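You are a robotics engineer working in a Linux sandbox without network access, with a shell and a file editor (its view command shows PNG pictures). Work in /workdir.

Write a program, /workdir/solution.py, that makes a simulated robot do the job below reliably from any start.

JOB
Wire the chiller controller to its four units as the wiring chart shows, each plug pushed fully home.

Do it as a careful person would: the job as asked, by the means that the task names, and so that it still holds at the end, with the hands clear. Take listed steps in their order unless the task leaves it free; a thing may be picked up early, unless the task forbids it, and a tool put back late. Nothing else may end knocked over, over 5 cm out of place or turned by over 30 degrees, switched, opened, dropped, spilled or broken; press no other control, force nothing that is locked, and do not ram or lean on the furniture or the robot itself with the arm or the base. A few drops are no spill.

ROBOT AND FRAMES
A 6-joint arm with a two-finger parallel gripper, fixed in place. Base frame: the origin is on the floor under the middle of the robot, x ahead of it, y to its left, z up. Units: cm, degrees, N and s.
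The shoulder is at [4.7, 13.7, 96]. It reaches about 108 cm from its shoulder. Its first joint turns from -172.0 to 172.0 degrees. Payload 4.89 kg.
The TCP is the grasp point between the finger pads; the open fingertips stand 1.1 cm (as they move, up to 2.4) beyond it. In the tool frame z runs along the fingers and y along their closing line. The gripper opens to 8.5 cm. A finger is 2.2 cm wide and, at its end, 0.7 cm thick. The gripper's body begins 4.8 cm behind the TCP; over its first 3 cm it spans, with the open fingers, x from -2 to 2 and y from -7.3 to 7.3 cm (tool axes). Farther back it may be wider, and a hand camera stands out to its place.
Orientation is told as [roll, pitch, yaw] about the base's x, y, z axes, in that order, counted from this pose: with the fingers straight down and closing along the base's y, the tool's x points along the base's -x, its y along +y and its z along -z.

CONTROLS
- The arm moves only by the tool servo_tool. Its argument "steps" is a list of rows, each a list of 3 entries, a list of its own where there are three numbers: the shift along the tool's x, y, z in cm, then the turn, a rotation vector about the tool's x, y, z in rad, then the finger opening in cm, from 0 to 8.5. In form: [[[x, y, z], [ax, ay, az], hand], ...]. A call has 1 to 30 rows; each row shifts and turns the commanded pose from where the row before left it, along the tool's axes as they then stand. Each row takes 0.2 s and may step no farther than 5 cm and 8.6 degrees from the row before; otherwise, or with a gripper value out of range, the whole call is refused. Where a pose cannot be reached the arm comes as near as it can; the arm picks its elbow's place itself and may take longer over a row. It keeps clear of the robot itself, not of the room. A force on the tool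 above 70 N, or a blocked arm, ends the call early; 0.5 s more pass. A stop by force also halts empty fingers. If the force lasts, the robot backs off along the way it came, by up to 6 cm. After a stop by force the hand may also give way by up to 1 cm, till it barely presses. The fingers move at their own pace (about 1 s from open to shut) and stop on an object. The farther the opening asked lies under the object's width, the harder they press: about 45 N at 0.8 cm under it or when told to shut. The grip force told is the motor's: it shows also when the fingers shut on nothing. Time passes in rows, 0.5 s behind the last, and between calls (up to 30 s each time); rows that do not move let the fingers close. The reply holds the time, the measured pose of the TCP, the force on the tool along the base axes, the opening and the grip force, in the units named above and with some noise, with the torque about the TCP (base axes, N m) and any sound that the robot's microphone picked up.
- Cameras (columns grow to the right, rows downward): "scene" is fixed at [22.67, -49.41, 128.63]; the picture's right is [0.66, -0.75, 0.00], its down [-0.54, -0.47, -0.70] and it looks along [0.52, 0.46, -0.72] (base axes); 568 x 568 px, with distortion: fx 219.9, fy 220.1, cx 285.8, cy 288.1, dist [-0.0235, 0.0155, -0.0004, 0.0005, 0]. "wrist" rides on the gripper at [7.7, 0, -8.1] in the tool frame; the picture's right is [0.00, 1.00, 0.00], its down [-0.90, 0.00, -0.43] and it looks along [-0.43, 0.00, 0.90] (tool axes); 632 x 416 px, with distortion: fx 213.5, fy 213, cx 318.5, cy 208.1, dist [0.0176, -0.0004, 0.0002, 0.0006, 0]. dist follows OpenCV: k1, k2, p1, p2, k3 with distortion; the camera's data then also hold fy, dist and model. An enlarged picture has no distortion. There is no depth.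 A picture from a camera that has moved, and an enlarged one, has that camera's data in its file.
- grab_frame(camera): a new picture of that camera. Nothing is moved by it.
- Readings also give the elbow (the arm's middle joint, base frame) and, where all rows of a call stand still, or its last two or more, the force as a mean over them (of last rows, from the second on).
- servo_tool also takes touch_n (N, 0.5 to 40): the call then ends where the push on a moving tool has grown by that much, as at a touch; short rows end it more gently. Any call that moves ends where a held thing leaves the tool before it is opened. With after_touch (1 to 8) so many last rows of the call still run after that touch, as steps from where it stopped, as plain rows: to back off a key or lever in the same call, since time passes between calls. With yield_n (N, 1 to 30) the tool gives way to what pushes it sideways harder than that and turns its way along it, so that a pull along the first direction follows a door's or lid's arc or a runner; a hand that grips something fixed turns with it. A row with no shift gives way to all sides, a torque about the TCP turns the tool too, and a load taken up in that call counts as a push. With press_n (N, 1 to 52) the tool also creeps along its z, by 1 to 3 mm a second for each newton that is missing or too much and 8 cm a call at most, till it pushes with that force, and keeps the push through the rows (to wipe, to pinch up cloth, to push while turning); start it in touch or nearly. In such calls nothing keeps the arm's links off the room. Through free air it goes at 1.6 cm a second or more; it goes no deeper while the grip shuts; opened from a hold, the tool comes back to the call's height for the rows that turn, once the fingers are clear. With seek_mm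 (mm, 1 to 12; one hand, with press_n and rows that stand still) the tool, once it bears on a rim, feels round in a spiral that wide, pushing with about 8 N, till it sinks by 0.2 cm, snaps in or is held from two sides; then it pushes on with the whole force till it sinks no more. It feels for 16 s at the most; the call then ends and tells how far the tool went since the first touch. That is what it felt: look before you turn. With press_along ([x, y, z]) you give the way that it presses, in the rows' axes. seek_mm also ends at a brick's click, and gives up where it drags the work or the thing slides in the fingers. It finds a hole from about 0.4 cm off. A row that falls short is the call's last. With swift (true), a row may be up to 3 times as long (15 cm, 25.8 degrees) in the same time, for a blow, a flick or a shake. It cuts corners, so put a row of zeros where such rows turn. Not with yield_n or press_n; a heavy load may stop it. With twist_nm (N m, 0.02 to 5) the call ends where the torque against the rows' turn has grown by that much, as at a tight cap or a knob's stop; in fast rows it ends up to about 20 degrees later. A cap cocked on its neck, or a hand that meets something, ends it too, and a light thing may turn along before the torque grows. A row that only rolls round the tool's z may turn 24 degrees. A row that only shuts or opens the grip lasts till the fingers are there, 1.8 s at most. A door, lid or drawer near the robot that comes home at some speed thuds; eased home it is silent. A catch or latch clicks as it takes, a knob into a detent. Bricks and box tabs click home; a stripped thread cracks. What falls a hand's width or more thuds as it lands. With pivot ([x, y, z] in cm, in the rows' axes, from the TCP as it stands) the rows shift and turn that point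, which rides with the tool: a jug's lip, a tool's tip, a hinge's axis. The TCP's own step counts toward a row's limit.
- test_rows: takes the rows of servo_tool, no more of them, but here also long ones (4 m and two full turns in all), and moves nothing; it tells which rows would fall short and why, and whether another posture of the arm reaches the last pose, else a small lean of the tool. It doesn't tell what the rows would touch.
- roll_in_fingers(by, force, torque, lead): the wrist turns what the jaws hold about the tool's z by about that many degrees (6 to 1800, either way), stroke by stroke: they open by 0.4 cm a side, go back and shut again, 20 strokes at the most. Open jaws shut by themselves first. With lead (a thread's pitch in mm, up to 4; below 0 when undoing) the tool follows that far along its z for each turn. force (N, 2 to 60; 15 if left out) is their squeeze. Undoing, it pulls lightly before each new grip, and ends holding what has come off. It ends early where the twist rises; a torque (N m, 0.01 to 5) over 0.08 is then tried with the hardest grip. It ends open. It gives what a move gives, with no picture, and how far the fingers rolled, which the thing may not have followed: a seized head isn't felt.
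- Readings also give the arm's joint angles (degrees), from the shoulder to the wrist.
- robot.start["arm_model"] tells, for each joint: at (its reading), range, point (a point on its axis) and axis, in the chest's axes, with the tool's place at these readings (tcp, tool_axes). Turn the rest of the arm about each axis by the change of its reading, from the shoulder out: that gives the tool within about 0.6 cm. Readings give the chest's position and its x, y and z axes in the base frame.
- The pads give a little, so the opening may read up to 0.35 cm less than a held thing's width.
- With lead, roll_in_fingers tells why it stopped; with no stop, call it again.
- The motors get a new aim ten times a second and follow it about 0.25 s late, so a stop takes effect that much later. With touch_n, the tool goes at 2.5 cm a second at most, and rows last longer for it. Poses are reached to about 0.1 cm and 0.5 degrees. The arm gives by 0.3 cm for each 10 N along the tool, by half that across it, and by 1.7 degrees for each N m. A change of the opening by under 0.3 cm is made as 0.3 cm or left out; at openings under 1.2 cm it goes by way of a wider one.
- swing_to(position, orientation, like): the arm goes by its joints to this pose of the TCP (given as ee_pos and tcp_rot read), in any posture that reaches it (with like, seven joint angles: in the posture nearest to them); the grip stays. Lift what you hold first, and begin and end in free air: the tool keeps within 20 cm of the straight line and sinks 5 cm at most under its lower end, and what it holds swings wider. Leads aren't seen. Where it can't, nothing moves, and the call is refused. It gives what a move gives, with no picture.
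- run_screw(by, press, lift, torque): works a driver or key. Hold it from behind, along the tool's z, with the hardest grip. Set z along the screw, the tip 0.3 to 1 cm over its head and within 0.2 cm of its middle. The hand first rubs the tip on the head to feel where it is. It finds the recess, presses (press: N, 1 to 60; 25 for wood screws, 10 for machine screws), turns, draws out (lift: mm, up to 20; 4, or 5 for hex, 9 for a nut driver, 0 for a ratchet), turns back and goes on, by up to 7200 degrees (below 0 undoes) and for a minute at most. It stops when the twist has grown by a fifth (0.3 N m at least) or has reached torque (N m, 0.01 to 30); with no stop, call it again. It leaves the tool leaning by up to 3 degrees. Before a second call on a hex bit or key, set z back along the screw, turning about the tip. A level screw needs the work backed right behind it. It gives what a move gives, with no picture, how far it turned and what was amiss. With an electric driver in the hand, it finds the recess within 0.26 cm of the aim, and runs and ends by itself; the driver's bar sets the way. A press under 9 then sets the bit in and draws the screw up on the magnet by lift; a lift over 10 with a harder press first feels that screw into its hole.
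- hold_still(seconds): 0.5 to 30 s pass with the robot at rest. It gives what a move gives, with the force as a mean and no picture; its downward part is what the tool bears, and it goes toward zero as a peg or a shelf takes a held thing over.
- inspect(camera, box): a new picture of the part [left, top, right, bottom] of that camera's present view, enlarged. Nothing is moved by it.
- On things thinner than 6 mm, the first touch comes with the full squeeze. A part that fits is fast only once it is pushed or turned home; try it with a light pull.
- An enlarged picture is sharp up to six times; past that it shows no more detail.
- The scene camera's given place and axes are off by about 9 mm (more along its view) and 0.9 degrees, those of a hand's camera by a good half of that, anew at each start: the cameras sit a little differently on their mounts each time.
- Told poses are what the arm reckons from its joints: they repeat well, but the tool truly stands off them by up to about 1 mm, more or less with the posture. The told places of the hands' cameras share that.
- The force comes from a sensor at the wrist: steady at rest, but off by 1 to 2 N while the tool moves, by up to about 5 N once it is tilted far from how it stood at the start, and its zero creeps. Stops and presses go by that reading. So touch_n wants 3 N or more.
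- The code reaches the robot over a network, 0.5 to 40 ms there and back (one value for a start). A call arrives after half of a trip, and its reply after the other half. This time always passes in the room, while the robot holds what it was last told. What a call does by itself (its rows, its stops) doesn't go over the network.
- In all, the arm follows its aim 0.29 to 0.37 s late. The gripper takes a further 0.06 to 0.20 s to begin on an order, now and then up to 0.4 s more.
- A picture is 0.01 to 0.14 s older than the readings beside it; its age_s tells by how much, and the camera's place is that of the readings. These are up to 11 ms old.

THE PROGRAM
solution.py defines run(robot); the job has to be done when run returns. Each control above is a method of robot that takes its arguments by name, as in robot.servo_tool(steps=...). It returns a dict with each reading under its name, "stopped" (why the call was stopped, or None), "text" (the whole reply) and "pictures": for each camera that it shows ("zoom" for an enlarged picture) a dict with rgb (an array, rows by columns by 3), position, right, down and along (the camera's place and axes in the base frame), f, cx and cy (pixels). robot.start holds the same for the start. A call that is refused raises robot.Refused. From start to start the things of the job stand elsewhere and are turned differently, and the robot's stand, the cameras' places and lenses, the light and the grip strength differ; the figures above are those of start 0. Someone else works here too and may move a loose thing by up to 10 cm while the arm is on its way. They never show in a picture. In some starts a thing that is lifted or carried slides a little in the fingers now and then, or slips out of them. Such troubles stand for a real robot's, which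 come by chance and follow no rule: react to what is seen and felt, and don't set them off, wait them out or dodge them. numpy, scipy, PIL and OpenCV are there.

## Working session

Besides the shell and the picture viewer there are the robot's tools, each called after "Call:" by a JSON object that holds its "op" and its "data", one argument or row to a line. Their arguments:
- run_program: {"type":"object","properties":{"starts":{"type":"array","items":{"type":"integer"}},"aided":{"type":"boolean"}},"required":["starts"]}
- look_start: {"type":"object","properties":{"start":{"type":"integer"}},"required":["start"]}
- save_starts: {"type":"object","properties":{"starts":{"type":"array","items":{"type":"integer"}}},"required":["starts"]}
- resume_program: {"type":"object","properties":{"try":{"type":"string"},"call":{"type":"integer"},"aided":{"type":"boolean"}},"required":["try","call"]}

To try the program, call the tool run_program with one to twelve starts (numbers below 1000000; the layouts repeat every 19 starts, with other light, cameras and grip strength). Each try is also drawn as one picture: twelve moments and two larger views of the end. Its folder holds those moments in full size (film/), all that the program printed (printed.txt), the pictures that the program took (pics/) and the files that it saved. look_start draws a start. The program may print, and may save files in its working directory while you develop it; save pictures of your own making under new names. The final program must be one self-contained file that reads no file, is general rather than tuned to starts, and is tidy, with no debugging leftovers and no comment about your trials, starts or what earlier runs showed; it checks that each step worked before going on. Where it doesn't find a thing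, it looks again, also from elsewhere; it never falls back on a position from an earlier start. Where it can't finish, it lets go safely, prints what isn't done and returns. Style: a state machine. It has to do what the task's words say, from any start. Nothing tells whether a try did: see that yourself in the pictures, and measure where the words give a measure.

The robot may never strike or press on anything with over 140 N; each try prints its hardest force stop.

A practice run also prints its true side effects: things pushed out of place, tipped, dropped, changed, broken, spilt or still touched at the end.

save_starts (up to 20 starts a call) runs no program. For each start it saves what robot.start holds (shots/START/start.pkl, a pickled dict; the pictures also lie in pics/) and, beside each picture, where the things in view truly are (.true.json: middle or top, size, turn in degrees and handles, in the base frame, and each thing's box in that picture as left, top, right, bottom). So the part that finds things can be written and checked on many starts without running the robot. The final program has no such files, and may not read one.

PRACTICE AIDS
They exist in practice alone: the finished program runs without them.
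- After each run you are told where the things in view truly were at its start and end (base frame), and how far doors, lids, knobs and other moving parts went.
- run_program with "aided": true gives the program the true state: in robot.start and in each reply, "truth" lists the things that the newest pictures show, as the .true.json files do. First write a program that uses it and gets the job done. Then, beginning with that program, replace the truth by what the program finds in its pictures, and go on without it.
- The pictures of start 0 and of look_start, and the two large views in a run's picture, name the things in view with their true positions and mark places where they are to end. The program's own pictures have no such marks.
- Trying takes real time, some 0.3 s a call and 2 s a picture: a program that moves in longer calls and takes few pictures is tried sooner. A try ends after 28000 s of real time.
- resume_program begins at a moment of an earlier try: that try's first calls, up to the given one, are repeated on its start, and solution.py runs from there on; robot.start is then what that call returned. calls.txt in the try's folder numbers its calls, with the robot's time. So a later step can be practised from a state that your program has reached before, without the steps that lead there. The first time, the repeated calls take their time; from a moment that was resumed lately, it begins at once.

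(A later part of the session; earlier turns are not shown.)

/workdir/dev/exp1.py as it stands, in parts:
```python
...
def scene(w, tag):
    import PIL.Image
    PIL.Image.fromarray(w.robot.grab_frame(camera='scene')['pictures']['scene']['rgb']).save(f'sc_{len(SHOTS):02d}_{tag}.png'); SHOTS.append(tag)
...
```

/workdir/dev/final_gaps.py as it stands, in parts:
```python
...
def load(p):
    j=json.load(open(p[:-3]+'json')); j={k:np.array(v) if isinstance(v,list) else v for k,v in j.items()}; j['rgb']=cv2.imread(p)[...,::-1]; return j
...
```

```bash
cd /workdir && cat src/g_grasps.py; cat runs/026_start0/printed.txt
```

```text
def block_points(x, y, z, spacing):
    ranges = [np.linspace(low, high, int(np.ceil((high - low) / spacing)) + 1) for low, high in (x, y, z)]
    return np.array(list(itertools.product(*ranges)))


@cache
def hand_points(opening):
    """Points that fill the hand and the gap between its fingers, in the tool frame."""
    def across(half):
        return -half, half

    return np.vstack([block_points(across(1.1), across(opening / 2 + 0.75), (0.5, FINGER_LENGTH), 0.6),
                      block_points(across(1.3), across(opening / 2 + 1.5), (-1.4, 0.5), 1.0),
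                      block_points(across(2.0), across(opening / 2 + 3.3), (-4.8, -1.4), 1.5),
                      block_points(across(2.0), across(7.0), (-7.8, -4.8), 1.5),
                      block_points(across(4.2), across(4.2), (-20.0, -7.8), 3.0),
                      block_points((-6.7, -4.0), across(3.0), (-13.2, -9.8), 2.0),
                      block_points((5.7, 9.7), across(2.2), (-10.3, -6.3), 2.0)])


def upright_block(x, y, top):
    """An obstacle (middle, axes, half size) that stands on the bench."""
    low, high = np.array([x[0], y[0], -top]), np.array([x[1], y[1], top])
    return (low + high) / 2, np.eye(3), (high - low) / 2


def plug_block(plug):
    """The obstacle that a plug makes, with all that is under it."""
    middle = plug.at([(PIN_LENGTH - CONE_LENGTH) / 2, 0, 0]) * [1, 1, 0]
    half_length = BODY_HALF[0] + (PIN_LENGTH + CONE_LENGTH) / 2
    return middle, turned(plug.yaw), np.array([half_length - 0.3, BODY_HALF[1], plug.place[2] + BODY_HALF[2]])


def equipment_blocks(unit_sockets):
    depth, width, height = CONTROLLER_SIZE
    blocks = [upright_block((0, depth), (-width / 2, width / 2), height), upright_block(*CHART_BLOCK)]
    depth, width, height = UNIT_SIZE
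    for x, y, _ in unit_sockets:
        blocks += [upright_block((x, x + depth), (y - width / 2, y + width / 2), height),
                   upright_block((x + 2.5, x + depth), (y - 2.5, y + 2.5), UNIT_FITTING_HEIGHT)]
    return blocks


def clearance(points, blocks):
    return min(np.linalg.norm(np.maximum(np.abs((points - middle) @ axes) - half, 0), axis=1).min()
               for middle, axes, half in blocks)


def hand_clearance(place, axes, opening, blocks):
    return clearance(place + hand_points(opening) @ axes.T, blocks)


class Grasp:
    """A way to take a plug by its sides.

    front is where along the plug the fingers end, floor how far over the bench they
    stay, and twist how far the hand is turned from the plug, which the grip then turns."""

    widths = 1.25, 1.85
    tether = 0.0

    def __init__(self, plug, front=0.9, lean=20.0, twist=0.0, floor=0.2, opening=3.2):
        self.plug, self.opening = plug, opening
        self.style = dict(front=front, lean=lean, twist=twist, floor=floor, opening=opening)
        sine, cosine = np.sin(np.radians(lean)), np.cos(np.radians(lean))
        self.aligned = Plug(plug.colour, plug.place, turned(plug.yaw + wrapped(2 * twist) / 2, plug.pitch))
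        frame = self.aligned.axes @ turned(180 * (abs(twist) > 90))
        self.axes = frame @ hand_axes(0, lean)
        self.place = plug.place + frame @ [front - FINGER_LENGTH * sine - 1.1 * cosine, 0,
                                           floor + FINGER_LENGTH * cosine + 1.1 * sine - BODY_HALF[2]]
        self.place[2] += max(0.0, floor - self.fingertips()[..., 2].min())

    def fingertips(self):
        """Points of the area that the fingers' ends sweep as they shut."""
        return plane_grid(self.place + FINGER_LENGTH * self.axes[:, 2], self.axes[:, 0], self.axes[:, 1],
                          1.2, self.opening / 2 + 0.85, 0.1)

    @property
    def yaw(self):
        return bearing(-self.axes[:, 0])


class Pinch(Grasp):
    """A way to take a lead by its cone or cable, at a spot that is tether from the plug's middle."""

    widths = 0.08, 1.2

    def __init__(self, spot, tether, **style):
        super().__init__(spot, front=1.05, floor=0.08, **style)
        self.tether = tether
        self.aligned = Plug(spot.colour, spot.place, turned(self.yaw))


def clutter_round(view, plug, cable=()):
    """A mask of the leads in a picture, without this plug and the given points of its cable."""
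    outline = np.zeros(view.grey.shape, np.uint8)
    scale = view.focal[0] / np.linalg.norm(plug.place - view.eye)
    for surface in UPRIGHT_PLUG:
        cv2.fillConvexPoly(outline, cv2.convexHull(view.project(plug.at(surface)).round().astype(np.int32)), 1)
    if len(cable):
        cv2.polylines(outline, [view.project(cable).round().astype(np.int32)], False, 1, max(1, round(0.6 * scale)))
    own = view.masks[plug.colour] * cv2.dilate(outline, disc(0.45 * scale + 2))
    return sum(view.masks.values()) - own


def cable_behind(view, plug, length=16.0, step=0.5):
    """Points of the plug's cable, from the end of its cone on."""
    own = cv2.GaussianBlur(view.masks[plug.colour], (0, 0), 0.15 * view.focal[0] / view.eye[2])
    hidden = 0.4 * (sum(view.masks.values()) - view.masks[plug.colour])
    points, heading = [plug.at([-BODY_HALF[0] - CONE_LENGTH, 0, 0])], plug.yaw + 180
    bends = np.arange(-32, 33, 2.0)
    while len(points) * step < length:
        ways = np.array([turned(heading + bend)[:, 0] for bend in bends])
        probes = points[-1] + ways[:, None] * np.linspace(0.3, 1.6, 8)[None, :, None]
        score = view.sample(np.maximum(own, hidden), probes).mean(axis=1) - 0.002 * np.abs(bends)
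        if score.max() < 0.25:
            break
        heading += bends[score.argmax()]
        points.append(points[-1] + step * ways[score.argmax()])
    return np.array(points)


def share_on(view, clutter, grasp):
    """How much of the area that the fingers sweep is taken by leads."""
    return view.sample(clutter, grasp.fingertips() * [1, 1, 0] + 0.5 * UP).mean()


def is_covered(view, plug):
    top = plane_grid(plug.at([-0.2, 0, BODY_HALF[2]]), plug.axes[:, 0], plug.axes[:, 1], 1.2, 0.7, 0.1)
    return view.sample(clutter_round(view, plug), top).mean() > 0.03


def grasps_on(view, plug, turn):
    """(cost, grasp) for the ways to take the plug's body, from behind or (turn 180) from the front."""
    clutter = clutter_round(view, plug)
    jaws = (0, 3.2), (0, 2.5), (12, 3.2), (12, 2.8), (22, 3.5)
    for lean, (twist, opening), side in itertools.product((20, 27, 33), jaws, (-1, 1)):
        style = dict(lean=lean, twist=side * twist + turn, opening=opening)
        cost = 0.03 * (lean - 20) + 0.03 * twist + 0.4 * max(3.2 - opening, 0)
        taken = share_on(view, clutter, Grasp(plug, **style))
        if taken < 0.004:
            yield cost, Grasp(plug, **style)
        elif taken < 0.15:
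            yield cost + 0.6 + 4 * taken, Grasp(plug, floor=0.55, **style)


def pinches_on(view, plug, avoided):
    """(cost, pinch) for the ways to take the plug's cone or cable, best away from the avoided places."""
    cable = cable_behind(view, plug)
    clutter = clutter_round(view, plug, cable)
    for index in (0, *range(3, len(cable) - 2, 2)):
        yaw = bearing(cable[index - 2] - cable[index + 2]) if index else plug.yaw
        spot = Plug(plug.colour, np.append(cable[index, :2], BODY_HALF[2]), turned(yaw))
        tether = np.linalg.norm(spot.place - plug.place)
        tried = sum(np.linalg.norm(spot.place - place) < 1.8 for place in avoided)
        for lean, twist in itertools.product((10, 25), (0, -20, 20, -38, 38, 180)):
            skew = abs(wrapped(2 * twist)) / 2
            pinch = Pinch(spot, tether, lean=lean, twist=twist, opening=2.2 + 0.035 * skew)
            cost = 0.06 * index + 0.015 * skew + 0.02 * lean + 0.6 * (twist == 180) + 3 * tried
            yield cost + 50 * share_on(view, clutter, pinch), pinch


def hanging_cable(first, second):
    """Roughly where a lead's cable comes to lie between two sockets."""
    span = second[1] - first[1]
    depth = 2.0 + 0.5 * np.sqrt(max(CABLE_LENGTH ** 2 - span ** 2, 0))
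    along, knots = np.linspace(0, 1, 161), [0, 0.06, 0.14, 0.42, 0.5, 0.58, 0.86, 0.94, 1]
    x = np.interp(along, knots, [0, 5, 8, depth - 1, depth, depth - 1, 8, 5, 0])
    y = np.interp(along, knots, [0, 0, 0.04, 0.38, 0.5, 0.62, 0.96, 1, 1])
    return np.column_stack([-x, first[1] + span * y])


class BenchMap:
    """Where the leads lie, put together from pictures that look down on the bench."""

    STEP = 0.2

    def __init__(self, views, base):
        self.views, self.base = views, base
        self.grid = plane_grid(np.array([-18.0, 5, 0.5]), AHEAD, LEFT, 17.6, 50, self.STEP)
        self.nearest = np.argmin([np.abs(self.grid[..., 1] - view.eye[1]) for view in views], axis=0)
        masks = [view.colour_masks(0.36, slack=18) for view in views]
        self.leads = {colour: self.drawn([mask[colour] for mask in masks]) for colour in HUE_BANDS}

    def drawn(self, masks):
        layers = [view.sample(mask, self.grid) for view, mask in zip(self.views, masks)]
        return (np.choose(self.nearest, layers) > 0.4).astype(np.uint8)

    def cells(self, points):
        """Rows and columns of the map at these points."""
        columns, rows = np.round((np.asarray(points)[..., :2] - self.grid[0, 0, :2]) / self.STEP).astype(int).T
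        return np.clip(rows, 0, self.grid.shape[0] - 1), np.clip(columns, 0, self.grid.shape[1] - 1)

    def view_of(self, point):
        return min(self.views, key=lambda view: abs(view.eye[1] - point[1]))

    def cuts(self, upper, lower):
        """How often the upper lead cuts the lower one in two, as seen from above."""
        count, pieces, boxes, _ = cv2.connectedComponentsWithStats(self.leads[lower])
        large = (boxes[:, cv2.CC_STAT_AREA] * self.STEP ** 2 > 0.2) & (np.arange(count) > 0)
        near_lower = cv2.dilate(self.leads[lower], disc(3 / self.STEP))
        bridges = cv2.dilate(self.leads[upper], disc(0.6 / self.STEP)) & near_lower
        joined = cv2.connectedComponents(self.leads[lower] | bridges)[1]
        return large.sum() - len(np.unique(joined[large[pieces]]))

    def lies_on(self, upper, lower):
        return self.cuts(upper, lower) > self.cuts(lower, upper)

    def room(self, masks, cables=()):
        """For each cell, how far it is from what the masks show and from the cables."""
        taken = sum(masks, np.zeros(self.grid.shape[:2], np.uint8))
        for cable in cables:
            taken[self.cells(cable)] = 1
        return cv2.distanceTransform((taken == 0).astype(np.uint8), cv2.DIST_L2, 5) * self.STEP

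    def is_crossed(self, colour, cable):
        """Whether this lead lies where that cable is to come."""
        return np.sum(self.leads[colour] * (self.room([], [cable]) < 2.0)) * self.STEP ** 2 > 0.3

    def astray(self, places, radius=ARM_LENGTH + 3):
        """How far the places are outside the area for laying plugs, or beyond that radius from the robot."""
        low, high = np.transpose(LAYING_AREA)
        outside = np.abs(places[..., :2] - np.clip(places[..., :2], low, high)).sum(axis=-1)
        return outside + np.maximum(np.linalg.norm((places - self.base)[..., :2], axis=-1) - radius, 0)

    def unfitness(self, plug):
        """For each cell, how bad a place for this plug it is."""
        clutter = [clutter_round(view, plug, cable_behind(view, plug, 9.0)) for view in self.views]
        room = self.room([self.drawn(clutter)])
        return 2.0 * np.maximum(2.8 - room, 0) + np.maximum(4.0 - room, 0) + 3.0 * self.astray(self.grid)

    def clear_place(self, plug, wish, partner):
        """A clear place near the wish and within the cable's reach of the partner."""
        cost = self.unfitness(plug) + 0.2 * np.linalg.norm(self.grid - wish, axis=2)
        cost += 0.7 * np.maximum(np.linalg.norm(self.grid - partner, axis=2) - SLACK_SPAN, 0)
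        return np.append(self.grid[np.unravel_index(cost.argmin(), cost.shape)][:2], BODY_HALF[2])

    def course_costs(self, colour, courses, loose, coming):
        """How bad it is to lay a lead on each course: (free plug, bend, held plug).

        Its cable should miss the loose leads and the cables to come, its plugs the fitted leads too."""
        others = [other for other in HUE_BANDS if other != colour]
        cable_room = self.room([self.leads[other] for other in others if other in loose], coming)
        plug_room = self.room([self.leads[other] for other in others], coming)
        free, bend, held = courses.transpose(1, 0, 2)
        cost = 3.0 * self.astray(free) + 0.01 * np.abs([bearing(leg) for leg in free - bend])
        for share, end in itertools.product(np.linspace(0, 1, 12), (free, held)):
            cost += 0.06 * np.maximum(5.0 - cable_room[self.cells(bend + share * (end - bend))], 0) ** 2
        for share in (0.85, 1.0, 1.08):
            cost += 0.08 * np.maximum(5.0 - plug_room[self.cells(bend + share * (free - bend))], 0) ** 2
        return cost

    def course_aside(self, colour, loose, coming, tether):
        """The best course for a lead that has to wait; its held plug may end up to tether off the course."""
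        headings = np.arange(-100, 101, 10.0)
        choices = itertools.product((-29.0, -26.0), np.arange(*LAYING_AREA[1], 2.5), headings, headings)
        x, y, first, second = np.array([choice for choice in choices if abs(choice[2] - choice[3]) > 20]).T
        bend = np.column_stack([x, y, np.zeros_like(x)])
        free, held = bend + LEG_LENGTH * heading_to(first), bend + LEG_LENGTH * heading_to(second)
        courses = np.stack([free, bend, held], axis=1)
        astray = np.max([self.astray(held + side * tether * LEFT, ARM_LENGTH + 6) for side in (-1, 1)], axis=0)
        cost = self.course_costs(colour, courses, loose, coming) + 0.01 * np.abs(second) + 3.0 * astray
        return courses[np.argmin(cost)]

    def course_to(self, colour, port, unit, loose):
        """The best course for a lead whose held plug goes to the port and whose free one waits near the unit."""
        side = np.sign(unit[1] - port[1])
        swerve, heading = np.array(list(itertools.product(np.arange(-10, 31, 5.0), np.arange(20, 101, 5.0)))).T
        held = np.tile([-BODY_HALF[0], port[1], 0.0], (len(swerve), 1))
        bend = held - LEG_LENGTH * heading_to(-side * swerve)
        courses = np.stack([bend + LEG_LENGTH * heading_to(side * heading), bend, held], axis=1)
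        cost = self.course_costs(colour, courses, loose, ()) + 0.01 * np.abs(swerve - 10)
        return courses[np.argmin(cost + 0.05 * np.linalg.norm(courses[:, 0] - unit, axis=1))]

    def best_draw(self, plug, hold):
        """The shift of a hold on the plug's cable that draws the plug to a clear place."""
        unfitness, tether = self.unfitness(plug), np.linalg.norm(hold.place - plug.place)

        def cost(bend, length):
            end = hold.place - length * turned(hold.yaw + bend)[:, 0]
            away = plug.place - end
            landing = end + away * min(tether / np.linalg.norm(away), 1)
            astray = max(end[0] + 8, 0) + max(-28 - end[0], 0) + max(3.5 - np.linalg.norm(landing - plug.place), 0)
            return unfitness[self.cells(landing)] + 3 * astray + 0.12 * length + 0.015 * abs(bend)

        bend, length = min(itertools.product(range(-90, 91, 15), range(4, 17)), key=lambda option: cost(*option))
        return -length * turned(hold.yaw + bend)[:, 0]
base [ 0. -0. 96.]
-25 65 126:40 116:40 106:46 96:50 86:52
-25 50 126:36 116:36 106:36 96:46 86:48
-25 35 126:32 116:32 106:32 96:34 86:44
-25 20 126:26 116:26 106:26 96:28 86:38
-25 10 126:22 116:22 106:22 96:26 86:32
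-60 65 126:36 116:36 106:44 96:46 86:48
-60 50 126:32 116:32 106:32 96:44 86:46
-60 35 126:28 116:28 106:28 96:32 86:42
-60 20 126:38 116:22 106:22 96:26 86:34
-60 10 126:44 116:None 106:None 96:24 86:28
45 off [ 3.7 -1.8 -0.1] None | clock: 131.2 / ee_pos: [44.46, -20.79, 103.9] / tcp_rot: [-0.2, -65.1, -25.0] / force: [0.7, -3.2, -0.7] / ft_torque: [0.03, -0.06, 0.14] / width: 8.51 / gripper_force: 0.0 / joint angles: [-69.5, -16.7, 0.0, 158.9, 199.2, 50.7, -22.4] / elbow: [2.43, 11.7, 136.7] / out of reach, approached as far as the arm can: row 12 (row 12: the arm would meet the robot's body; short by 0.4 cm and 0.0 degrees) / joints allow a turn about the tool's z of: [190.0, -150.0] / chest position: [0.01, -0.01, 96.01] / chest axes: [[1.0, 0.0, 0.0], [0.0, 1.0, 0.0], [0.0, 0.0, 1.0]]
36 off [11.8 -5.6 -0.1] None | clock: 132.0 / ee_pos: [44.46, -20.8, 103.9] / tcp_rot: [-0.2, -65.1, -25.0] / force: [0.7, -2.9, -0.8] / ft_torque: [0.01, -0.07, 0.11] / width: 8.51 / gripper_force: 0.0 / joint angles: [-69.5, -16.8, 0.0, 158.9, 199.2, 50.8, -22.4] / elbow: [2.43, 11.7, 136.7] / out of reach, approached as far as the arm can: row 1 (row 1: the arm would meet the robot's body; short by 1.0 cm and 0.0 degrees) / joints allow a turn about the tool's z of: [190.0, -150.0] / chest position: [0.01, -0.01, 96.01] / chest axes: [[1.0, 0.0, 0.0], [0.0, 1.0, 0.0], [0.0, 0.0, 1.0]]
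30 off [17.3 -8.1 -0.1] None | clock: 132.9 / ee_pos: [44.46, -20.8, 103.9] / tcp_rot: [-0.2, -65.0, -25.0] / force: [1.0, -3.0, -0.9] / ft_torque: [0.0, -0.07, 0.1] / width: 8.51 / gripper_force: 0.1 / joint angles: [-69.5, -16.7, 0.0, 158.9, 199.2, 50.8, -22.4] / elbow: [2.43, 11.7, 136.7] / out of reach, approached as far as the arm can: row 1 (row 1: the arm would meet the robot's body; short by 1.0 cm and 0.0 degrees) / joints allow a turn about the tool's z of: [190.0, -150.0] / chest position: [0.01, -0.01, 96.01] / chest axes: [[1.0, 0.0, 0.0], [0.0, 1.0, 0.0], [0.0, 0.0, 1.0]]
45 off [17.3 -8.  -0.2] None | clock: 140.0 / ee_pos: [58.07, -27.05, 103.8] / tcp_rot: [-0.3, -65.0, -24.9] / force: [-0.3, -2.5, -0.9] / mean force: [0.04, -2.34, -0.91] / ft_torque: [-0.02, -0.13, 0.1] / width: 8.51 / gripper_force: 0.0 / joint angles: [-50.1, 10.7, 0.0, 135.5, 209.1, 67.6, -11.2] / elbow: [11.6, -5.61, 137.82] / joints allow a turn about the tool's z of: [180.0, -160.0] / chest position: [0.01, -0.01, 96.01] / chest axes: [[1.0, 0.0, 0.0], [0.0, 1.0, 0.0], [0.0, 0.0, 1.0]]
60 off [17.4 -8.1 -0.2] None | clock: 147.1 / ee_pos: [71.74, -33.47, 103.76] / tcp_rot: [-0.3, -65.0, -24.8] / force: [0.3, -2.2, -1.4] / mean force: [0.26, -2.35, -1.31] / ft_torque: [-0.08, -0.16, 0.06] / width: 8.51 / gripper_force: 0.0 / joint angles: [-42.7, 26.8, 0.0, 110.7, 201.4, 74.2, -7.8] / elbow: [20.6, -12.5, 133.91] / joints allow a turn about the tool's z of: [180.0, -160.0] / chest position: [0.01, -0.01, 96.01] / chest axes: [[1.0, 0.0, 0.0], [0.0, 1.0, 0.0], [0.0, 0.0, 1.0]]
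```

```bash
cd /workdir && sed -n 300,328p src/h_job.py; cat src/z_debug.py; cat dev/build.sh; cat dev/ik.py; cat dev/cyc.py; cat dev/rounds.py; nproc
```

```text
        colour, colours = self.plug.colour, self.loose_colours()
        coming = [self.cable_to_come(other) for other in colours if other != colour]
        self.course = _, bend, end = self.bench.course_aside(colour, colours, coming, tether)
        place = end + (bend - end) * tether / LEG_LENGTH + BODY_HALF[2] * UP
        self.target, self.spot = None, Plug(colour, place, turned(bearing(end - bend)))

    # Taking a plug.

    def look_down(self, eye, point, zoom):
        """An enlarged picture of the point, from about there but clear of the equipment."""
        self.travel(*self.arm.within_reach(*pose_with_camera_at(np.array([min(eye[0], -5.0), eye[1], 31.0]), 0, 8)))
        return self.arm.look(point, zoom)

    def study(self):
        """Look closely at the chosen plug, from its side and from above, and decide how to take it."""
        plug, failures = self.plug, self.failures_at(self.plug)
        side = np.sign(-plug.axes[:, 1] @ [2.0, 0.5 * np.sign(plug.place[1]), 0]) * (-1) ** (failures // 2)
        aslant = self.look_down(plug.at([-1, 17 * side, 0]), plug.place + UP, 4.5)
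        above = self.look_down(plug.at([-2.5, 0, 0]), plug.at([-5, 0, 0]), 2.6)
        lying = fit_plug([above], plug, LYING_SPREAD)[0]
        if not shows_plug(above, lying) and not failures:
            return self.failed_at_plug("a plug doesn't lie as it seemed to")
        self.views = [above, aslant]
        plug, confirmed = fit_resting_plug(self.views, lying)
        self.plug = plug = plug if confirmed > 0.45 else lying
        backwards = abs(plug.yaw) > WRIST_TURN - 5
        if confirmed > 0.45 and failures % 2 == 0 and not is_covered(above, plug):
            self.grasp = self.best_of(grasps_on(above, plug, 180 * backwards))
            if self.grasp:


import pickle, time
np.set_printoptions(precision=2, suppress=True, linewidth=200)
LOG = open('log.txt', 'w')
def log(*a):
    print(*a, file=LOG); LOG.flush()
PICS = []
Plug.tip = property(lambda self: self.at([BODY_HALF[0] + PIN_LENGTH, 0, 0]))
_look = Arm.look
def look(self, *a, **k):
    v = _look(self, *a, **k)
    PICS.append(dict(state=STATE[0], n=STATE[1], picture=v.picture, origin=self.origin, frame=self.frame, mount=self.mount, white=self.white, place=self.place, axes=self.axes))
    return v
Arm.look = look
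STATE = ['', 0]
class Spy:
    def __init__(s, r): s._r = r; s.truth = None; s.calls = 0
    def __getattr__(s, k):
        f = getattr(s._r, k)
        if not callable(f) or k == 'Refused': return f
        def g(**kw):
            r = f(**kw); s.calls += 1
            if k in ('inspect', 'grab_frame') and 'truth' in r: s.truth = r['truth']
            if r.get('stopped') or r.get('heard'): log('   !', s.calls, r.get('stopped'), r.get('heard'), r.get('force'))
            if k == 'servo_tool' and STATE[0] in ('enter', 'push_home') or k == 'servo_tool' and STATE[0] == 'push_again' and s.w.held:
                w = s.w; a = w.arm; old = a.reading; a.reading = r
                PEAK[0] = max(PEAK[0], -a.force[0])
                if r.get('heard'): PUSH.append(f'{PEAK[1]:.0f}')
                PEAK[1:] = [PEAK[0]]
                log('      gap %.2f' % w.gap(), 'F', a.force, 'yz', (w.held.moved(a.place, a.axes).tip - w.aimed.tip)[1:], 'w', a.width, r['text'][-160:] if 'seek_mm' in kw else ''); a.reading = old
            return r
        return g
def vs_truth(w, plug):
    T = w.robot.truth
    if not T: return ''
    T = T['things'] if isinstance(T, dict) else T
    a = w.arm; p = plug.at([-.13, 0, 0])
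    c = [(a.frame.T @ (np.array(t['centre']) - a.origin), t) for t in T if t['name'] == plug.colour + ' plug']
    if not c: return 'none'
    q, t = min(c, key=lambda x: np.linalg.norm(x[0] - p))
    return f"err {p - q} yaw {wrapped(plug.yaw + bearing(a.frame[:, 0]) - t['yaw'] - 90):.0f} tilt {t['tilt']}"
def desc(p): return f"{p.colour[0]}({p.place[0]:.1f},{p.place[1]:.1f},{p.place[2]:.2f}|{p.yaw:.0f},{p.pitch:.0f})"
_fit = fit_plug
def fit_plug(views, guess, spread, *a, **k):
    p, c = _fit(views, guess, spread, *a, **k)
    if STATE[0] not in ('survey', 'study', 'check'):
        d = p.relative_to(guess.place, guess.axes)
        log('   fit', desc(p), 'conf %.2f' % c, 'd', d.place, np.degrees(Rotation.from_matrix(d.axes).as_rotvec()).round(1), vs_truth(W[0], p))
    if STATE[0] == 'check' and guess.place[0] > -1.9: CHK.append(f'{p.place[0] - guess.place[0]:.2f}/{c:.1f}')
    return p, c
_rest = fit_resting_plug
def fit_resting_plug(views, lying):
    p, c = _rest(views, lying)
    log('   rest', desc(p), 'conf %.2f' % c, 'roll %.0f' % np.degrees(np.arcsin(p.axes[2, 1])), vs_truth(W[0], p))
    return p, c
W = []; CHK = []; PUSH = []; PEAK = [0]
def wrap_state(name):
    f = getattr(Wiring, name)
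    def g(self):
        STATE[0] = name; STATE[1] += 1
        if name == 'enter': PEAK[:] = [0, 0]
        log(STATE[1], name, 'call', self.robot.calls, 't', self.arm.reading.get('clock'))
        nxt = f(self)
        if name == 'choose': log('   loose', ' '.join(desc(p) for p in self.loose)); log('   ->', self.plug and desc(self.plug), self.target and self.target.place, self.spot and desc(self.spot), 'course', None if self.course is None else self.course[:, :2].round(0).astype(int).tolist())
        if name == 'study' and nxt.__name__ != 'rise': log('   ', desc(self.grasp.plug), self.grasp.style)
        if name in ('carry', 'hoist', 'lay_out'): log('   F', self.arm.force, 'off', self.arm.place - self.arm.goal)
        if name == 'aim' and self.held: log('   socket seen', self.aimed.place - self.target.plug().place)
        if name == 'read_chart': log('   ', [(s.colour, s.place.round(2).tolist()) for s in self.sockets])
        return nxt
    g.__name__ = name
    setattr(Wiring, name, g)
for name in 'find_controller calibrate find_units read_chart choose pick_up close_fingers rise carry lost_plug put_down aim enter push_home release check study pull_out pinch survey lay_down give_up_plug hoist lay_out turn_round push_again'.split():
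    if hasattr(Wiring, name): wrap_state(name)
_grip = Arm.grip
def grip(self, o):
    _grip(self, o)
    if o == 0: log('   width', self.width, self.reading['gripper_force'], 'F', self.force, 'off', self.place - self.goal)
Arm.grip = grip
_setback = Wiring.setback
def setback(self, what, allowed):
    log('   SETBACK', what); _setback(self, what, allowed)
Wiring.setback = setback
def run(robot):
    spy = Spy(robot); w = Wiring(spy); spy.w = w; W.append(w); t = time.process_time()
    try:
        w.run()
    finally:
        pickle.dump(PICS, open('pics.pkl', 'wb'))
        print('CHECK', ' '.join(CHK)); print('PUSH', ' '.join(PUSH))
        print('SUMMARY filled', sum(s.filled for s in w.sockets), dict(w.setbacks), 'cpu', round(time.process_time() - t))
#!/bin/bash
cd /workdir
if [ "$1" = final ]; then cat src/[a-h]_*.py > solution.py; else cat src/[a-h]_*.py src/z_debug.py > solution.py; fi
python3 -m py_compile solution.py && (python3 -m pyflakes solution.py 2>/dev/null | grep -v redefinition; wc -l solution.py)
import sys,glob,json,pickle,numpy as np
exec(open('src/a_head.py').read())
def model(n):
    s=pickle.load(open(f'shots/{n}/start.pkl','rb')); m=s['arm_model']
    C=np.array(s['chest position']); A=np.array(s['chest axes']).T
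    def fk(q):
        R=np.eye(3); t=np.zeros(3); pts=[]
        for p,a,a0,qq in zip(m['point'],m['axis'],m['at'],q):
            p=np.array(p); a=np.array(a); pts.append(C+A@(R@p+t))
            if not a.any(): continue
            r=Rotation.from_rotvec(a/np.linalg.norm(a)*np.radians(qq-a0)).as_matrix()
            t=t+R@(p-r@p); R=R@r
        return C+A@(R@np.array(m['tcp'])+t), A@R@np.array(m['tool_axes']).T, pts
    def ik(p,R):
        def f(q):
            pp,RR,_=fk(np.insert(q,2,0)); return np.concatenate([pp-p,30*Rotation.from_matrix(RR@R.T).as_rotvec()])
        rg=np.delete(np.array(m['range']),2,0)
        r=least_squares(f,np.delete(m['at'],2),bounds=(rg[:,0],rg[:,1])); return np.insert(r.x,2,0),np.linalg.norm(r.fun)
    T=json.load(open(f'shots/{n}/pics/000_scene.true.json'))['things']
    return fk,ik,T
if __name__=='__main__':
  for f in sorted(glob.glob('runs/00[78]_*/survey.pkl')):
    d=pickle.load(open(f,'rb')); n=int(f.split('start')[1].split('/')[0])
    fk,ik,T=model(n); F=turned(-45); o=d['origin']; out=[]
    for y in (30,-30):
        for lean in (20,27,34):
            q,e=ik(o+F@[-2.4,y,5],F@hand_axes(0,lean)); out.append(f'{e:.1f}/{q[3]:.0f}/{q[5]:.0f}')
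    print(n,o.round(0),out)
    if n in (13,7):
      for (x,y) in ((-8,28),(-8,15),(-8,-28),(-28,-25),(-28,25),(-28,0)):
        print('   ',x,y,[(yaw,round(ik(o+F@[x,y,2.8],F@hand_axes(yaw,20))[1],1)) for yaw in (-135,-90,-45,0,45,90,135,180)])
"""cyc.py run... : one line per survey cycle"""
import sys,re; sys.path.insert(0,'dev')
from lg import blocks
def cycles(run):
    out=[];cur=None
    for b in blocks(run):
        n,name=b[0].split()[:2]
        if name=='survey': cur=[n]; out.append(cur)
        if cur is None: cur=[n]; out.append(cur)
        txt='\n'.join(b[1:])
        if name=='choose':
            m=re.search(r'-> (\S+) (\[.*?\]|None) (\S+) course (.*)',txt)
            if m: cur.append(re.sub(r',\d\.\d\d\|','|',m[1])+('>S%.0f'%float(m[2].strip('[]').split()[1]) if m[2]!='None' else '>'+'aside')+('' if m[4]=='None' else m[4].replace(' ','').replace('],[',' ').strip('[]').join('{}')))
        elif name in('pinch','pull_out','give_up_plug','lost_plug','push_again','turn_round'): cur.append(name.upper())
        if name=='study':
            m=re.search(r"'lean': (\d+), 'twist': (\S+), 'floor': (\S+), 'opening': (\d\.\d)",txt)
            if m and m.groups()!=('20','0','0.2','3.2'): cur.append('g'+'/'.join(m.groups()))
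        if name=='study':
            m=re.search(r'rest \S+,(\S+)\|\S+,(\S+)\) conf (\S+)',txt)
            if m and (float(m[1])>1.1 or abs(float(m[2]))>6 or float(m[3])<.6): cur.append(f'z{m[1]}/p{m[2]}/c{m[3]}')
        if name=='survey' and len(out)>1 and len(out[-2])==1 and out[-2][0]!='1': cur.append('RESURVEY')
        if name=='aim':
            m=re.search(r'conf (\S+) d \[(.*?)\] \[(.*?)\]',txt)
            if m:
                d=[float(x) for x in m[2].split()]; r=[float(x) for x in m[3].split()]
                if float(m[1])<.75 or max(map(abs,d))>.25 or max(map(abs,r))>3.5: cur.append(f'aim[{m[1]} {d} {r}]')
        for l in b[1:]:
            if 'SETBACK' in l and 'laid clear' not in l: cur.append('!'+l.split('SETBACK ')[1][:26])
            if l.startswith('   !') and 'snap' not in l and name not in('lay_down',): cur.append(f"{name}:{'TOUCH' if 'TOUCH' in l else l.split(None,2)[2][:60]}")
            if l.startswith('   width') and name=='pick_up' and abs(float(l.split()[1])-1.6)>.04: cur.append('w'+l.split()[1])
    return out
if __name__=='__main__':
    odd='-o' in sys.argv
    for run in sys.argv[1:]:
        if run=='-o': continue
        C=cycles(run); print('==',run,len(C),'cycles')
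        for c in C:
            if len(c)>(2 if odd else 1) and not (odd and len(c)==3 and c[2][0] in 'gw'): print('  ',' '.join(c))
import sys,glob,json,numpy as np
for r in sys.argv[1:]:
    r=glob.glob('runs/*'+r)[-1]
    L=[l.split() for l in open(r+'/calls.txt') if l[0].isdigit()]
    ev=[];t0=0
    for n,t,_,k in L:
        t=float(t)
        if k=='inspect':
            f=json.load(open(f'{r}/pics/{int(n):03d}_zoom.json'))['f'] if glob.glob(f'{r}/pics/{int(n):03d}_zoom.json') else 0
            ev.append('P')
        else: ev.append(f'{t-t0:.1f}')
        t0=t
    s=' '.join(ev[47:])
    import re
    rounds=re.split(r'(?:P (?:[\d.]+ ){1,2}){5}P ',s)
    print(r)
    for x in rounds[1:-1]:
        if x.count('P')<2: print('   no socket:',x)
        elif x.count('P')>2: print('   other:',x)
2
```

```bash
cd /workdir && python3 - <<'E'
import pickle,glob,json,numpy as np
for s in range(19):
    d=pickle.load(open(f'shots/{s}/start.pkl','rb'))
    t=json.load(open(glob.glob(f'shots/{s}/pics/*scene.true.json')[0]))
    things=t if isinstance(t,list) else t.get('things',t)
    if s==0:
        print(json.dumps(t)[:1500]); print(d['arm_model'])
    c=[x for x in things if 'controller' in x['name']][0]
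    print(s, d['chest position'], d['ee_pos'], {k:v for k,v in c.items() if k not in('box',)})
E
ls runs | tail -40; head -40 runs/026_start0/scan.txt
```

```text
{"time_s": 0.0, "things": [{"name": "red lead", "centre": [27.8, -38.6, 74.3], "corners": [[21.9, -32.5, 74.2], [19.5, -36.3, 74.2], [35.5, -46.2, 74.8], [38.4, -41.0, 74.8]], "top_z": 74.8, "box": [218, 393, 314, 459]}, {"name": "red plug", "centre": [40.5, -42.1, 74.8], "size": [1.6, 1.7, 5.2], "yaw": -119.0, "tilt": 90, "foot_top_z": [74.0, 75.7], "box": [302, 384, 323, 397]}, {"name": "red plug", "centre": [37.6, -47.4, 74.8], "size": [1.6, 1.7, 5.2], "yaw": -119.0, "tilt": 90, "foot_top_z": [74.0, 75.7], "box": [313, 411, 336, 424]}, {"name": "blue lead", "centre": [41.8, -26.9, 74.3], "corners": [[36.4, -20.3, 74.2], [33.8, -24.8, 74.2], [48.7, -35.2, 74.8], [52.0, -30.2, 74.8]], "top_z": 74.8, "box": [234, 328, 309, 366]}, {"name": "blue plug", "centre": [54.0, -31.5, 74.8], "size": [1.6, 1.7, 5.2], "yaw": -124.0, "tilt": 90, "foot_top_z": [74.0, 75.7], "box": [303, 323, 320, 332]}, {"name": "blue plug", "centre": [50.7, -36.5, 74.8], "size": [1.6, 1.7, 5.2], "yaw": -124.0, "tilt": 90, "foot_top_z": [74.0, 75.7], "box": [309, 340, 328, 350]}, {"name": "yellow lead", "centre": [65.1, -4.3, 74.3], "corners": [[59.3, 1.6, 74.2], [67.3, -14.9, 74.8], [72.6, -12.0, 74.8], [63.8, 3.9, 74.2]], "top_z": 74.8, "box": [245, 259, 298, 277]}, {"name": "yellow plug", "centre": [73.7, -14.1, 74.8], "size": [1.6, 1.7, 5.2], "yaw": -152.0, "tilt": 90, "foot_top_z": [74.0, 75.7], "box": [298, 263, 312, 270]}, {"name": "yellow plug", "centre": [68.4, -17.0, 74.8], "size": [1.6, 1.7, 5.2
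{'at': [5.25, 1.18, 0.0, 104.58, 105.58, 89.85, 5.39], 'range': [[-170.0, 170.0], [-95.0, 112.0], [0.0, 0.0], [2.0, 164.0], [-66.0, 273.0], [-170.0, 170.0], [-175.0, 175.0]], 'point': [[6.0, 0.0, 0.0], [4.74, 13.74, 0.0], [4.74, 13.74, 0.0], [6.81, 0.78, 42.49], [44.38, 4.23, 31.85], [43.21, 16.87, 31.85], [53.14, 17.81, 21.82]], 'axis': [[0.0, 0.0, 1.0], [-0.0914, 0.9958, 0.0], [0.0, 0.0, 0.0], [-0.0914, 0.9958, 0.0], [0.0914, -0.9958, 0.0], [-0.9958, -0.0914, 0.003], [-0.0032, 0.0023, -1.0]], 'slides': [False, False, False, False, False, False, False], 'tcp': [53.09, 17.84, 7.61], 'tool_axes': [[-1.0, 0.0024, 0.0032], [0.0024, 1.0, 0.0023], [-0.0032, 0.0023, -1.0]]}
021_start131
021_start132
021_start133
021_start134
021_start135
021_start136
021_start137
022_start138
022_start139
022_start140
022_start141
022_start142
022_start143
023_start144
023_start145
023_start146
023_start147
023_start148
023_start149
024_start5000
024_start5001
024_start5002
024_start5003
024_start5004
024_start5005
024_start5006
024_start5007
024_start5008
024_start5009
025_start5010
025_start5011
025_start5012
025_start5013
025_start5014
025_start5015
025_start5016
025_start5017
025_start5018
025_start731942
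026_start0
-25 65 126 would fall short: row 14, 15, 16, 17, 18, 19, 20, 21, 22, 23, 24 (row 14: the arm can't take that pose from this posture; short by 0.8 cm and 0.0 degrees; no clear posture reaches the last pose from here)
-25 65 116 would fall short: row 14, 15, 16, 17, 18, 19, 20, 21, 22, 23, 24 (row 14: the arm can't take that pose from this posture; short by 0.8 cm and 0.0 degrees; no clear posture reaches the last pose from here)
-25 65 106 would fall short: row 11, 12, 13, 14, 15, 16, 17, 18, 19, 20, 21, 22, 23, 24 (row 11: the arm would meet the robot's body; short by 1.6 cm and 0.0 degrees; no clear posture reaches the last pose from here)
-25 65 96 would fall short: row 9, 10, 11, 12, 13, 14, 15, 16, 17, 18, 19, 20, 21, 22, 23, 24 (row 9: the arm would meet the robot's body; short by 0.9 cm and 0.0 degrees; no clear posture reaches the last pose from here)
-25 65 86 would fall short: row 8, 9, 10, 11, 12, 13, 14, 15, 16, 17, 18, 19, 20, 21, 22, 23, 24 (row 8: the arm would meet the robot's body; short by 0.5 cm and 0.0 degrees; no clear posture reaches the last pose from here)
-25 50 126 would fall short: row 16, 17, 18, 19, 20, 21, 22, 23, 24 (row 16: the arm can't take that pose from this posture; short by 1.4 cm and 0.0 degrees; no clear posture reaches the last pose from here)
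-25 50 116 would fall short: row 16, 17, 18, 19, 20, 21, 22, 23, 24 (row 16: the arm can't take that pose from this posture; short by 1.4 cm and 0.0 degrees; no clear posture reaches the last pose from here)
-25 50 106 would fall short: row 16, 17, 18, 19, 20, 21, 22, 23, 24 (row 16: the arm can't take that pose from this posture; short by 1.5 cm and 0.0 degrees; no clear posture reaches the last pose from here)
-25 50 96 would fall short: row 11, 12, 13, 14, 15, 16, 17, 18, 19, 20, 21, 22, 23, 24 (row 11: the arm would meet the robot's body; short by 1.9 cm and 0.0 degrees; no clear posture reaches the last pose from here)
-25 50 86 would fall short: row 10, 11, 12, 13, 14, 15, 16, 17, 18, 19, 20, 21, 22, 23, 24 (row 10: the arm would meet the robot's body; short by 1.4 cm and 0.0 degrees; no clear posture reaches the last pose from here)
-25 35 126 would fall short: row 18, 19, 20, 21, 22, 23, 24 (row 18: the arm can't take that pose from this posture; short by 0.5 cm and 0.0 degrees; no clear posture reaches the last pose from here; it does with the tool turned by [25.0, 12.0, 12.0] degrees about the base axes)
-25 35 116 would fall short: row 18, 19, 20, 21, 22, 23, 24 (row 18: the arm can't take that pose from this posture; short by 0.5 cm and 0.0 degrees; no clear posture reaches the last pose from here; it does with the tool turned by [25.0, 12.0, 12.0] degrees about the base axes)
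-25 35 106 would fall short: row 18, 19, 20, 21, 22, 23, 24 (row 18: the arm can't take that pose from this posture; short by 0.5 cm and 0.0 degrees; no clear posture reaches the last pose from here)
-25 35 96 would fall short: row 17, 18, 19, 20, 21, 22, 23, 24 (row 17: the arm would meet the robot's body; short by 1.8 cm and 0.0 degrees; no clear posture reaches the last pose from here)
-25 35 86 would fall short: row 12, 13, 14, 15, 16, 17, 18, 19, 20, 21, 22, 23, 24 (row 12: the arm would meet the robot's body; short by 1.9 cm and 0.0 degrees; no clear posture reaches the last pose from here)
-25 20 126 would fall short: row 21, 22, 23, 24 (row 21: the arm can't take that pose from this posture; short by 0.9 cm and 0.0 degrees; no clear posture reaches the last pose from here; it does with the tool turned by [-9.0, 28.0, -7.0] degrees about the base axes)
-25 20 116 would fall short: row 21, 22, 23, 24 (row 21: the arm can't take that pose from this posture; short by 0.8 cm and 0.0 degrees; no clear posture reaches the last pose from here; it does with the tool turned by [-9.0, 28.0, -7.0] degrees about the base axes)
-25 20 106 would fall short: row 21, 22, 23, 24 (row 21: the arm can't take that pose from this posture; short by 0.8 cm and 0.0 degrees; no clear posture reaches the last pose from here; it does with the tool turned by [-9.0, 28.0, -7.0] degrees about the base axes)
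-25 20 96 would fall short: row 20, 21, 22, 23, 24 (row 20: the arm would meet the robot's body; short by 1.8 cm and 0.0 degrees; no clear posture reaches the last pose from here)
-25 20 86 would fall short: row 15, 16, 17, 18, 19, 20, 21, 22, 23, 24 (row 15: the arm would meet the robot's body; short by 0.4 cm and 0.0 degrees; no clear posture reaches the last pose from here)
-25 10 126 would fall short: row 23, 24 (row 23: the arm can't take that pose from this posture; short by 0.9 cm and 0.0 degrees; no clear posture reaches the last pose from here; it does with the tool turned by [-5.0, 14.0, -2.0] degrees about the base axes)
-25 10 116 would fall short: row 23, 24 (row 23: the arm can't take that pose from this posture; short by 0.8 cm and 0.0 degrees; no clear posture reaches the last pose from here; it does with the tool turned by [-5.0, 14.0, -2.0] degrees about the base axes)
-25 10 106 would fall short: row 23, 24 (row 23: the arm can't take that pose from this posture; short by 1.0 cm and 0.0 degrees; no clear posture reaches the last pose from here; it does with the tool turned by [-5.0, 14.0, -2.0] degrees about the base axes)
-25 10 96 would fall short: row 21, 22, 23, 24 (row 21: the arm would meet the robot's body; short by 0.9 cm and 0.0 degrees; no clear posture reaches the last pose from here; it does with the tool turned by [-10.0, 28.0, -4.0] degrees about the base axes)
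-25 10 86 would fall short: row 18, 19, 20, 21, 22, 23, 24 (row 18: the arm would meet the robot's body; short by 0.6 cm and 0.0 degrees; no clear posture reaches the last pose from here; it does with the tool turned by [13.0, 27.0, 0.0] degrees about the base axes)
-60 65 126 would fall short: row 16, 17, 18, 19, 20, 21, 22, 23, 24 (row 16: the arm can't take that pose from this posture; short by 1.6 cm and 0.0 degrees; no clear posture reaches the last pose from here)
-60 65 116 would fall short: row 16, 17, 18, 19, 20, 21, 22, 23, 24 (row 16: the arm can't take that pose from this posture; short by 1.6 cm and 0.0 degrees; no clear posture reaches the last pose from here)
-60 65 106 would fall short: row 12, 13, 14, 15, 16, 17, 18, 19, 20, 21, 22, 23, 24 (row 12: the arm would meet the robot's body; short by 0.8 cm and 0.0 degrees; no clear posture reaches the last pose from here)
-60 65 96 would fall short: row 11, 12, 13, 14, 15, 16, 17, 18, 19, 20, 21, 22, 23, 24 (row 11: the arm would meet the robot's body; short by 2.0 cm and 0.0 degrees; no clear posture reaches the last pose from here)
-60 65 86 would fall short: row 10, 11, 12, 13, 14, 15, 16, 17, 18, 19, 20, 21, 22, 23, 24 (row 10: the arm would meet the robot's body; short by 1.5 cm and 0.0 degrees; no clear posture reaches the last pose from here)
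-60 50 126 would fall short: row 18, 19, 20, 21, 22, 23, 24 (row 18: joint 1 at its end (1 is at the shoulder); short by 1.8 cm and 0.0 degrees; no clear posture reaches the last pose from here)
-60 50 116 would fall short: row 18, 19, 20, 21, 22, 23, 24 (row 18: joint 1 at its end (1 is at the shoulder); short by 1.8 cm and 0.0 degrees; no clear posture reaches the last pose from here)
-60 50 106 would fall short: row 18, 19, 20, 21, 22, 23, 24 (row 18: joint 1 at its end (1 is at the shoulder); short by 1.8 cm and 0.0 degrees; no clear posture reaches the last pose from here)
-60 50 96 would fall short: row 12, 13, 14, 15, 16, 17, 18, 19, 20, 21, 22, 23, 24 (row 12: the arm would meet the robot's body; short by 0.8 cm and 0.0 degrees; no clear posture reaches the last pose from here)
-60 50 86 would fall short: row 11, 12, 13, 14, 15, 16, 17, 18, 19, 20, 21, 22, 23, 24 (row 11: the arm would meet the robot's body; short by 0.8 cm and 0.0 degrees; no clear posture reaches the last pose from here)
-60 35 126 would fall short: row 20, 21, 22, 23, 24 (row 20: joint 1 at its end (1 is at the shoulder); short by 1.2 cm and 0.0 degrees; no clear posture reaches the last pose from here; it does with the tool turned by [26.0, 15.0, 0.0] degrees about the base axes)
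-60 35 116 would fall short: row 20, 21, 22, 23, 24 (row 20: joint 1 at its end (1 is at the shoulder); short by 1.1 cm and 0.0 degrees; no clear posture reaches the last pose from here; it does with the tool turned by [26.0, 15.0, 0.0] degrees about the base axes)
-60 35 106 would fall short: row 20, 21, 22, 23, 24 (row 20: joint 1 at its end (1 is at the shoulder); short by 1.1 cm and 0.0 degrees; no clear posture reaches the last pose from here; it does with the tool turned by [26.0, 15.0, 0.0] degrees about the base axes)
-60 35 96 would fall short: row 18, 19, 20, 21, 22, 23, 24 (row 18: the arm would meet the robot's body; short by 0.8 cm and 0.0 degrees; no clear posture reaches the last pose from here)
-60 35 86 would fall short: row 13, 14, 15, 16, 17, 18, 19, 20, 21, 22, 23, 24 (row 13: the arm would meet the robot's body; short by 1.1 cm and 0.0 degrees; no clear posture reaches the last pose from here)Traceback (most recent call last):
  File "<stdin>", line 8, in <module>
IndexError: list index out of range
```

```bash
cd /workdir && cat > dev/frames.py <<'E'
import pickle,glob,numpy as np,os
out={}
for r in sorted(glob.glob('runs/0[12]*_start*'))[::-1]:
    s=int(r.split('start')[1]); L=s%19
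    if L in out or not os.path.exists(r+'/pics.pkl'): continue
    P=pickle.load(open(r+'/pics.pkl','rb'))
    if not P: continue
    p=P[-1]; out[L]=(p['origin'],p['frame'])
    b=p['frame'].T@(np.array([0,0,96.])-p['origin'])
    print(L,r,p['origin'].round(1),round(np.degrees(np.arctan2(p['frame'][1,0],p['frame'][0,0])),1),'base',b.round(1))
pickle.dump(out,open('dev/frames.pkl','wb'))
E
python3 dev/frames.py | sort -n; grep -h "joint angles\|arm_model" -r start0 | head -3; python3 -c "
import pickle
for s in range(19):
    d=pickle.load(open(f'shots/{s}/start.pkl','rb')); print(s,d['chest position'],d['chest axes'][0],d['ee_pos'],d['arm_model']['point'][0])"
```

```text
0 runs/021_start133 [ 61.2 -34.3  74. ] -44.9 base [-67.5 -18.9  22. ]
1 runs/021_start134 [ 75.3 -34.4  74. ] -45.1 base [-77.5 -29.   22. ]
2 runs/021_start135 [ 68.2 -41.6  74. ] -45.0 base [-77.6 -18.8  22. ]
3 runs/021_start136 [ 78.8 -37.9  74. ] -45.1 base [-82.4 -29.   22. ]
4 runs/021_start137 [ 71.8 -30.8  74.1] -45.0 base [-72.5 -29.   21.9]
5 runs/022_start138 [ 61.2 -41.5  74. ] -44.9 base [-72.6 -13.8  22. ]
6 runs/022_start139 [ 68.1 -48.5  74. ] -45.1 base [-82.5 -14.   22. ]
7 runs/022_start140 [ 68.3 -34.3  74.1] -45.1 base [-72.6 -24.2  21.9]
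8 runs/022_start141 [ 71.7 -44.9  73.9] -45.0 base [-82.5 -19.   22.1]
9 runs/022_start142 [ 68.2 -41.5  74.1] -44.9 base [-77.6 -18.8  21.9]
10 runs/022_start143 [ 68.3 -34.4  74. ] -45.2 base [-72.5 -24.2  22. ]
11 runs/023_start144 [ 68.3 -27.3  74. ] -45.0 base [-67.6 -28.9  22. ]
12 runs/023_start145 [ 71.9 -30.9  74.1] -45.0 base [-72.7 -28.9  21.9]
13 runs/023_start146 [ 79.  -30.7  74. ] -44.9 base [-77.6 -34.   22. ]
14 runs/023_start147 [ 68.2 -41.4  74. ] -45.2 base [-77.5 -19.2  22. ]
15 runs/023_start148 [ 64.6 -44.9  73.9] -44.9 base [-77.4 -13.7  22.1]
16 runs/023_start149 [ 71.7 -30.8  73.9] -44.9 base [-72.5 -28.9  22.1]
17 runs/021_start131 [ 64.8 -37.8  74.1] -44.9 base [-72.6 -18.9  21.9]
18 runs/021_start132 [ 78.8 -30.8  74. ] -45.0 base [-77.5 -34.   22. ]
0 [0.01, -0.01, 96.01] [1.0, -0.0002, 0.0] [53.12, 17.83, 103.64] [6.0, 0.0, 0.0]
1 [0.02, 0.0, 96.01] [1.0, -0.0002, 0.0] [47.0, -10.77, 107.66] [6.0, 0.0, 0.0]
2 [-0.02, 0.0, 96.02] [1.0, -0.0002, 0.0] [53.87, -5.6, 110.6] [6.0, 0.0, 0.0]
3 [0.01, 0.0, 96.01] [1.0, -0.0002, 0.0] [54.23, -11.42, 101.85] [6.0, 0.0, 0.0]
4 [0.0, -0.01, 96.0] [1.0, -0.0002, 0.0] [42.46, -18.54, 105.66] [6.0, 0.0, 0.0]
5 [-0.02, 0.0, 96.01] [1.0, 0.0, 0.0] [42.58, -36.06, 105.56] [6.0, 0.0, 0.0]
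6 [0.0, -0.02, 95.99] [1.0, 0.0, 0.0] [47.33, -27.43, 109.34] [6.0, 0.0, 0.0]
7 [-0.0, -0.01, 96.0] [1.0, -0.0002, 0.0] [58.44, -16.12, 102.24] [6.0, 0.0, 0.0]
8 [0.02, -0.0, 96.0] [1.0, 0.0, 0.0] [42.18, -44.29, 109.28] [6.0, 0.0, 0.0]
9 [-0.0, 0.01, 96.02] [1.0, -0.0002, 0.0] [53.66, 16.15, 105.51] [6.0, 0.0, 0.0]
10 [-0.0, -0.01, 96.0] [1.0, -0.0002, 0.0] [36.65, -27.86, 106.82] [6.0, 0.0, 0.0]
11 [-0.01, -0.01, 95.98] [1.0, 0.0, 0.0] [57.78, 3.03, 107.02] [6.0, 0.0, 0.0]
12 [0.02, -0.01, 95.99] [1.0, -0.0002, 0.0] [57.05, 20.69, 109.56] [6.0, 0.0, 0.0]
13 [0.01, -0.0, 96.01] [1.0, 0.0, 0.0] [42.03, 17.91, 102.89] [6.0, 0.0, 0.0]
14 [0.0, 0.0, 96.01] [1.0, 0.0, 0.0] [56.06, 2.89, 109.65] [6.0, 0.0, 0.0]
15 [-0.01, -0.01, 96.01] [1.0, -0.0002, 0.0] [54.81, -11.77, 110.12] [6.0, 0.0, 0.0]
16 [-0.0, -0.0, 95.99] [1.0, 0.0, 0.0] [42.45, -43.46, 104.38] [6.0, 0.0, 0.0]
17 [0.0, 0.01, 95.99] [1.0, 0.0, 0.0] [16.99, -47.68, 107.24] [6.0, 0.0, 0.0]
18 [0.02, -0.01, 95.99] [1.0, -0.0002, 0.0] [50.42, -21.57, 104.14] [6.0, 0.0, 0.0]
```

```bash
cd /workdir && grep -n "off \[" runs/02[123]_*/log.txt runs/019_*/log.txt runs/020_*/log.txt | grep " F " | grep -v width | python3 -c "
import sys,re
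for l in sys.stdin:
    o=[float(x) for x in re.search(r'off \[(.*?)\]',l)[1].split()]
    if max(map(abs,o))>0.6: print(l.rstrip())
"; grep -c thud runs/0{19,20,21,22,23}_*/log.txt | grep -v ":0"
```

```text
runs/021_start133/log.txt:38:   F [0.52 0.27 1.26] off [1.92 9.22 7.17]
runs/021_start133/log.txt:56:   F [0.22 0.28 2.41] off [-0.37  3.53 22.8 ]
runs/021_start133/log.txt:74:   F [0.06 0.18 1.43] off [2.45 8.41 9.25]
runs/023_start144/log.txt:39:   F [-0.12 -1.05 -0.58] off [ 14.34 -19.15  19.43]
runs/019_start114/log.txt:37:   F [ 0.09 -0.84 -0.29] off [1.96 9.16 7.22]
runs/019_start114/log.txt:55:   F [ 0.36 -0.91 -0.53] off [-0.41  2.83 22.14]
runs/019_start114/log.txt:73:   F [-0.12 -0.76  0.  ] off [2.47 8.8  9.75]
runs/019_start114/log.txt:3
runs/021_start128/log.txt:1
runs/021_start129/log.txt:3
runs/021_start130/log.txt:1
runs/021_start131/log.txt:2
runs/021_start133/log.txt:4
runs/021_start134/log.txt:3
runs/021_start135/log.txt:3
runs/021_start136/log.txt:3
runs/021_start137/log.txt:1
runs/023_start144/log.txt:1
```

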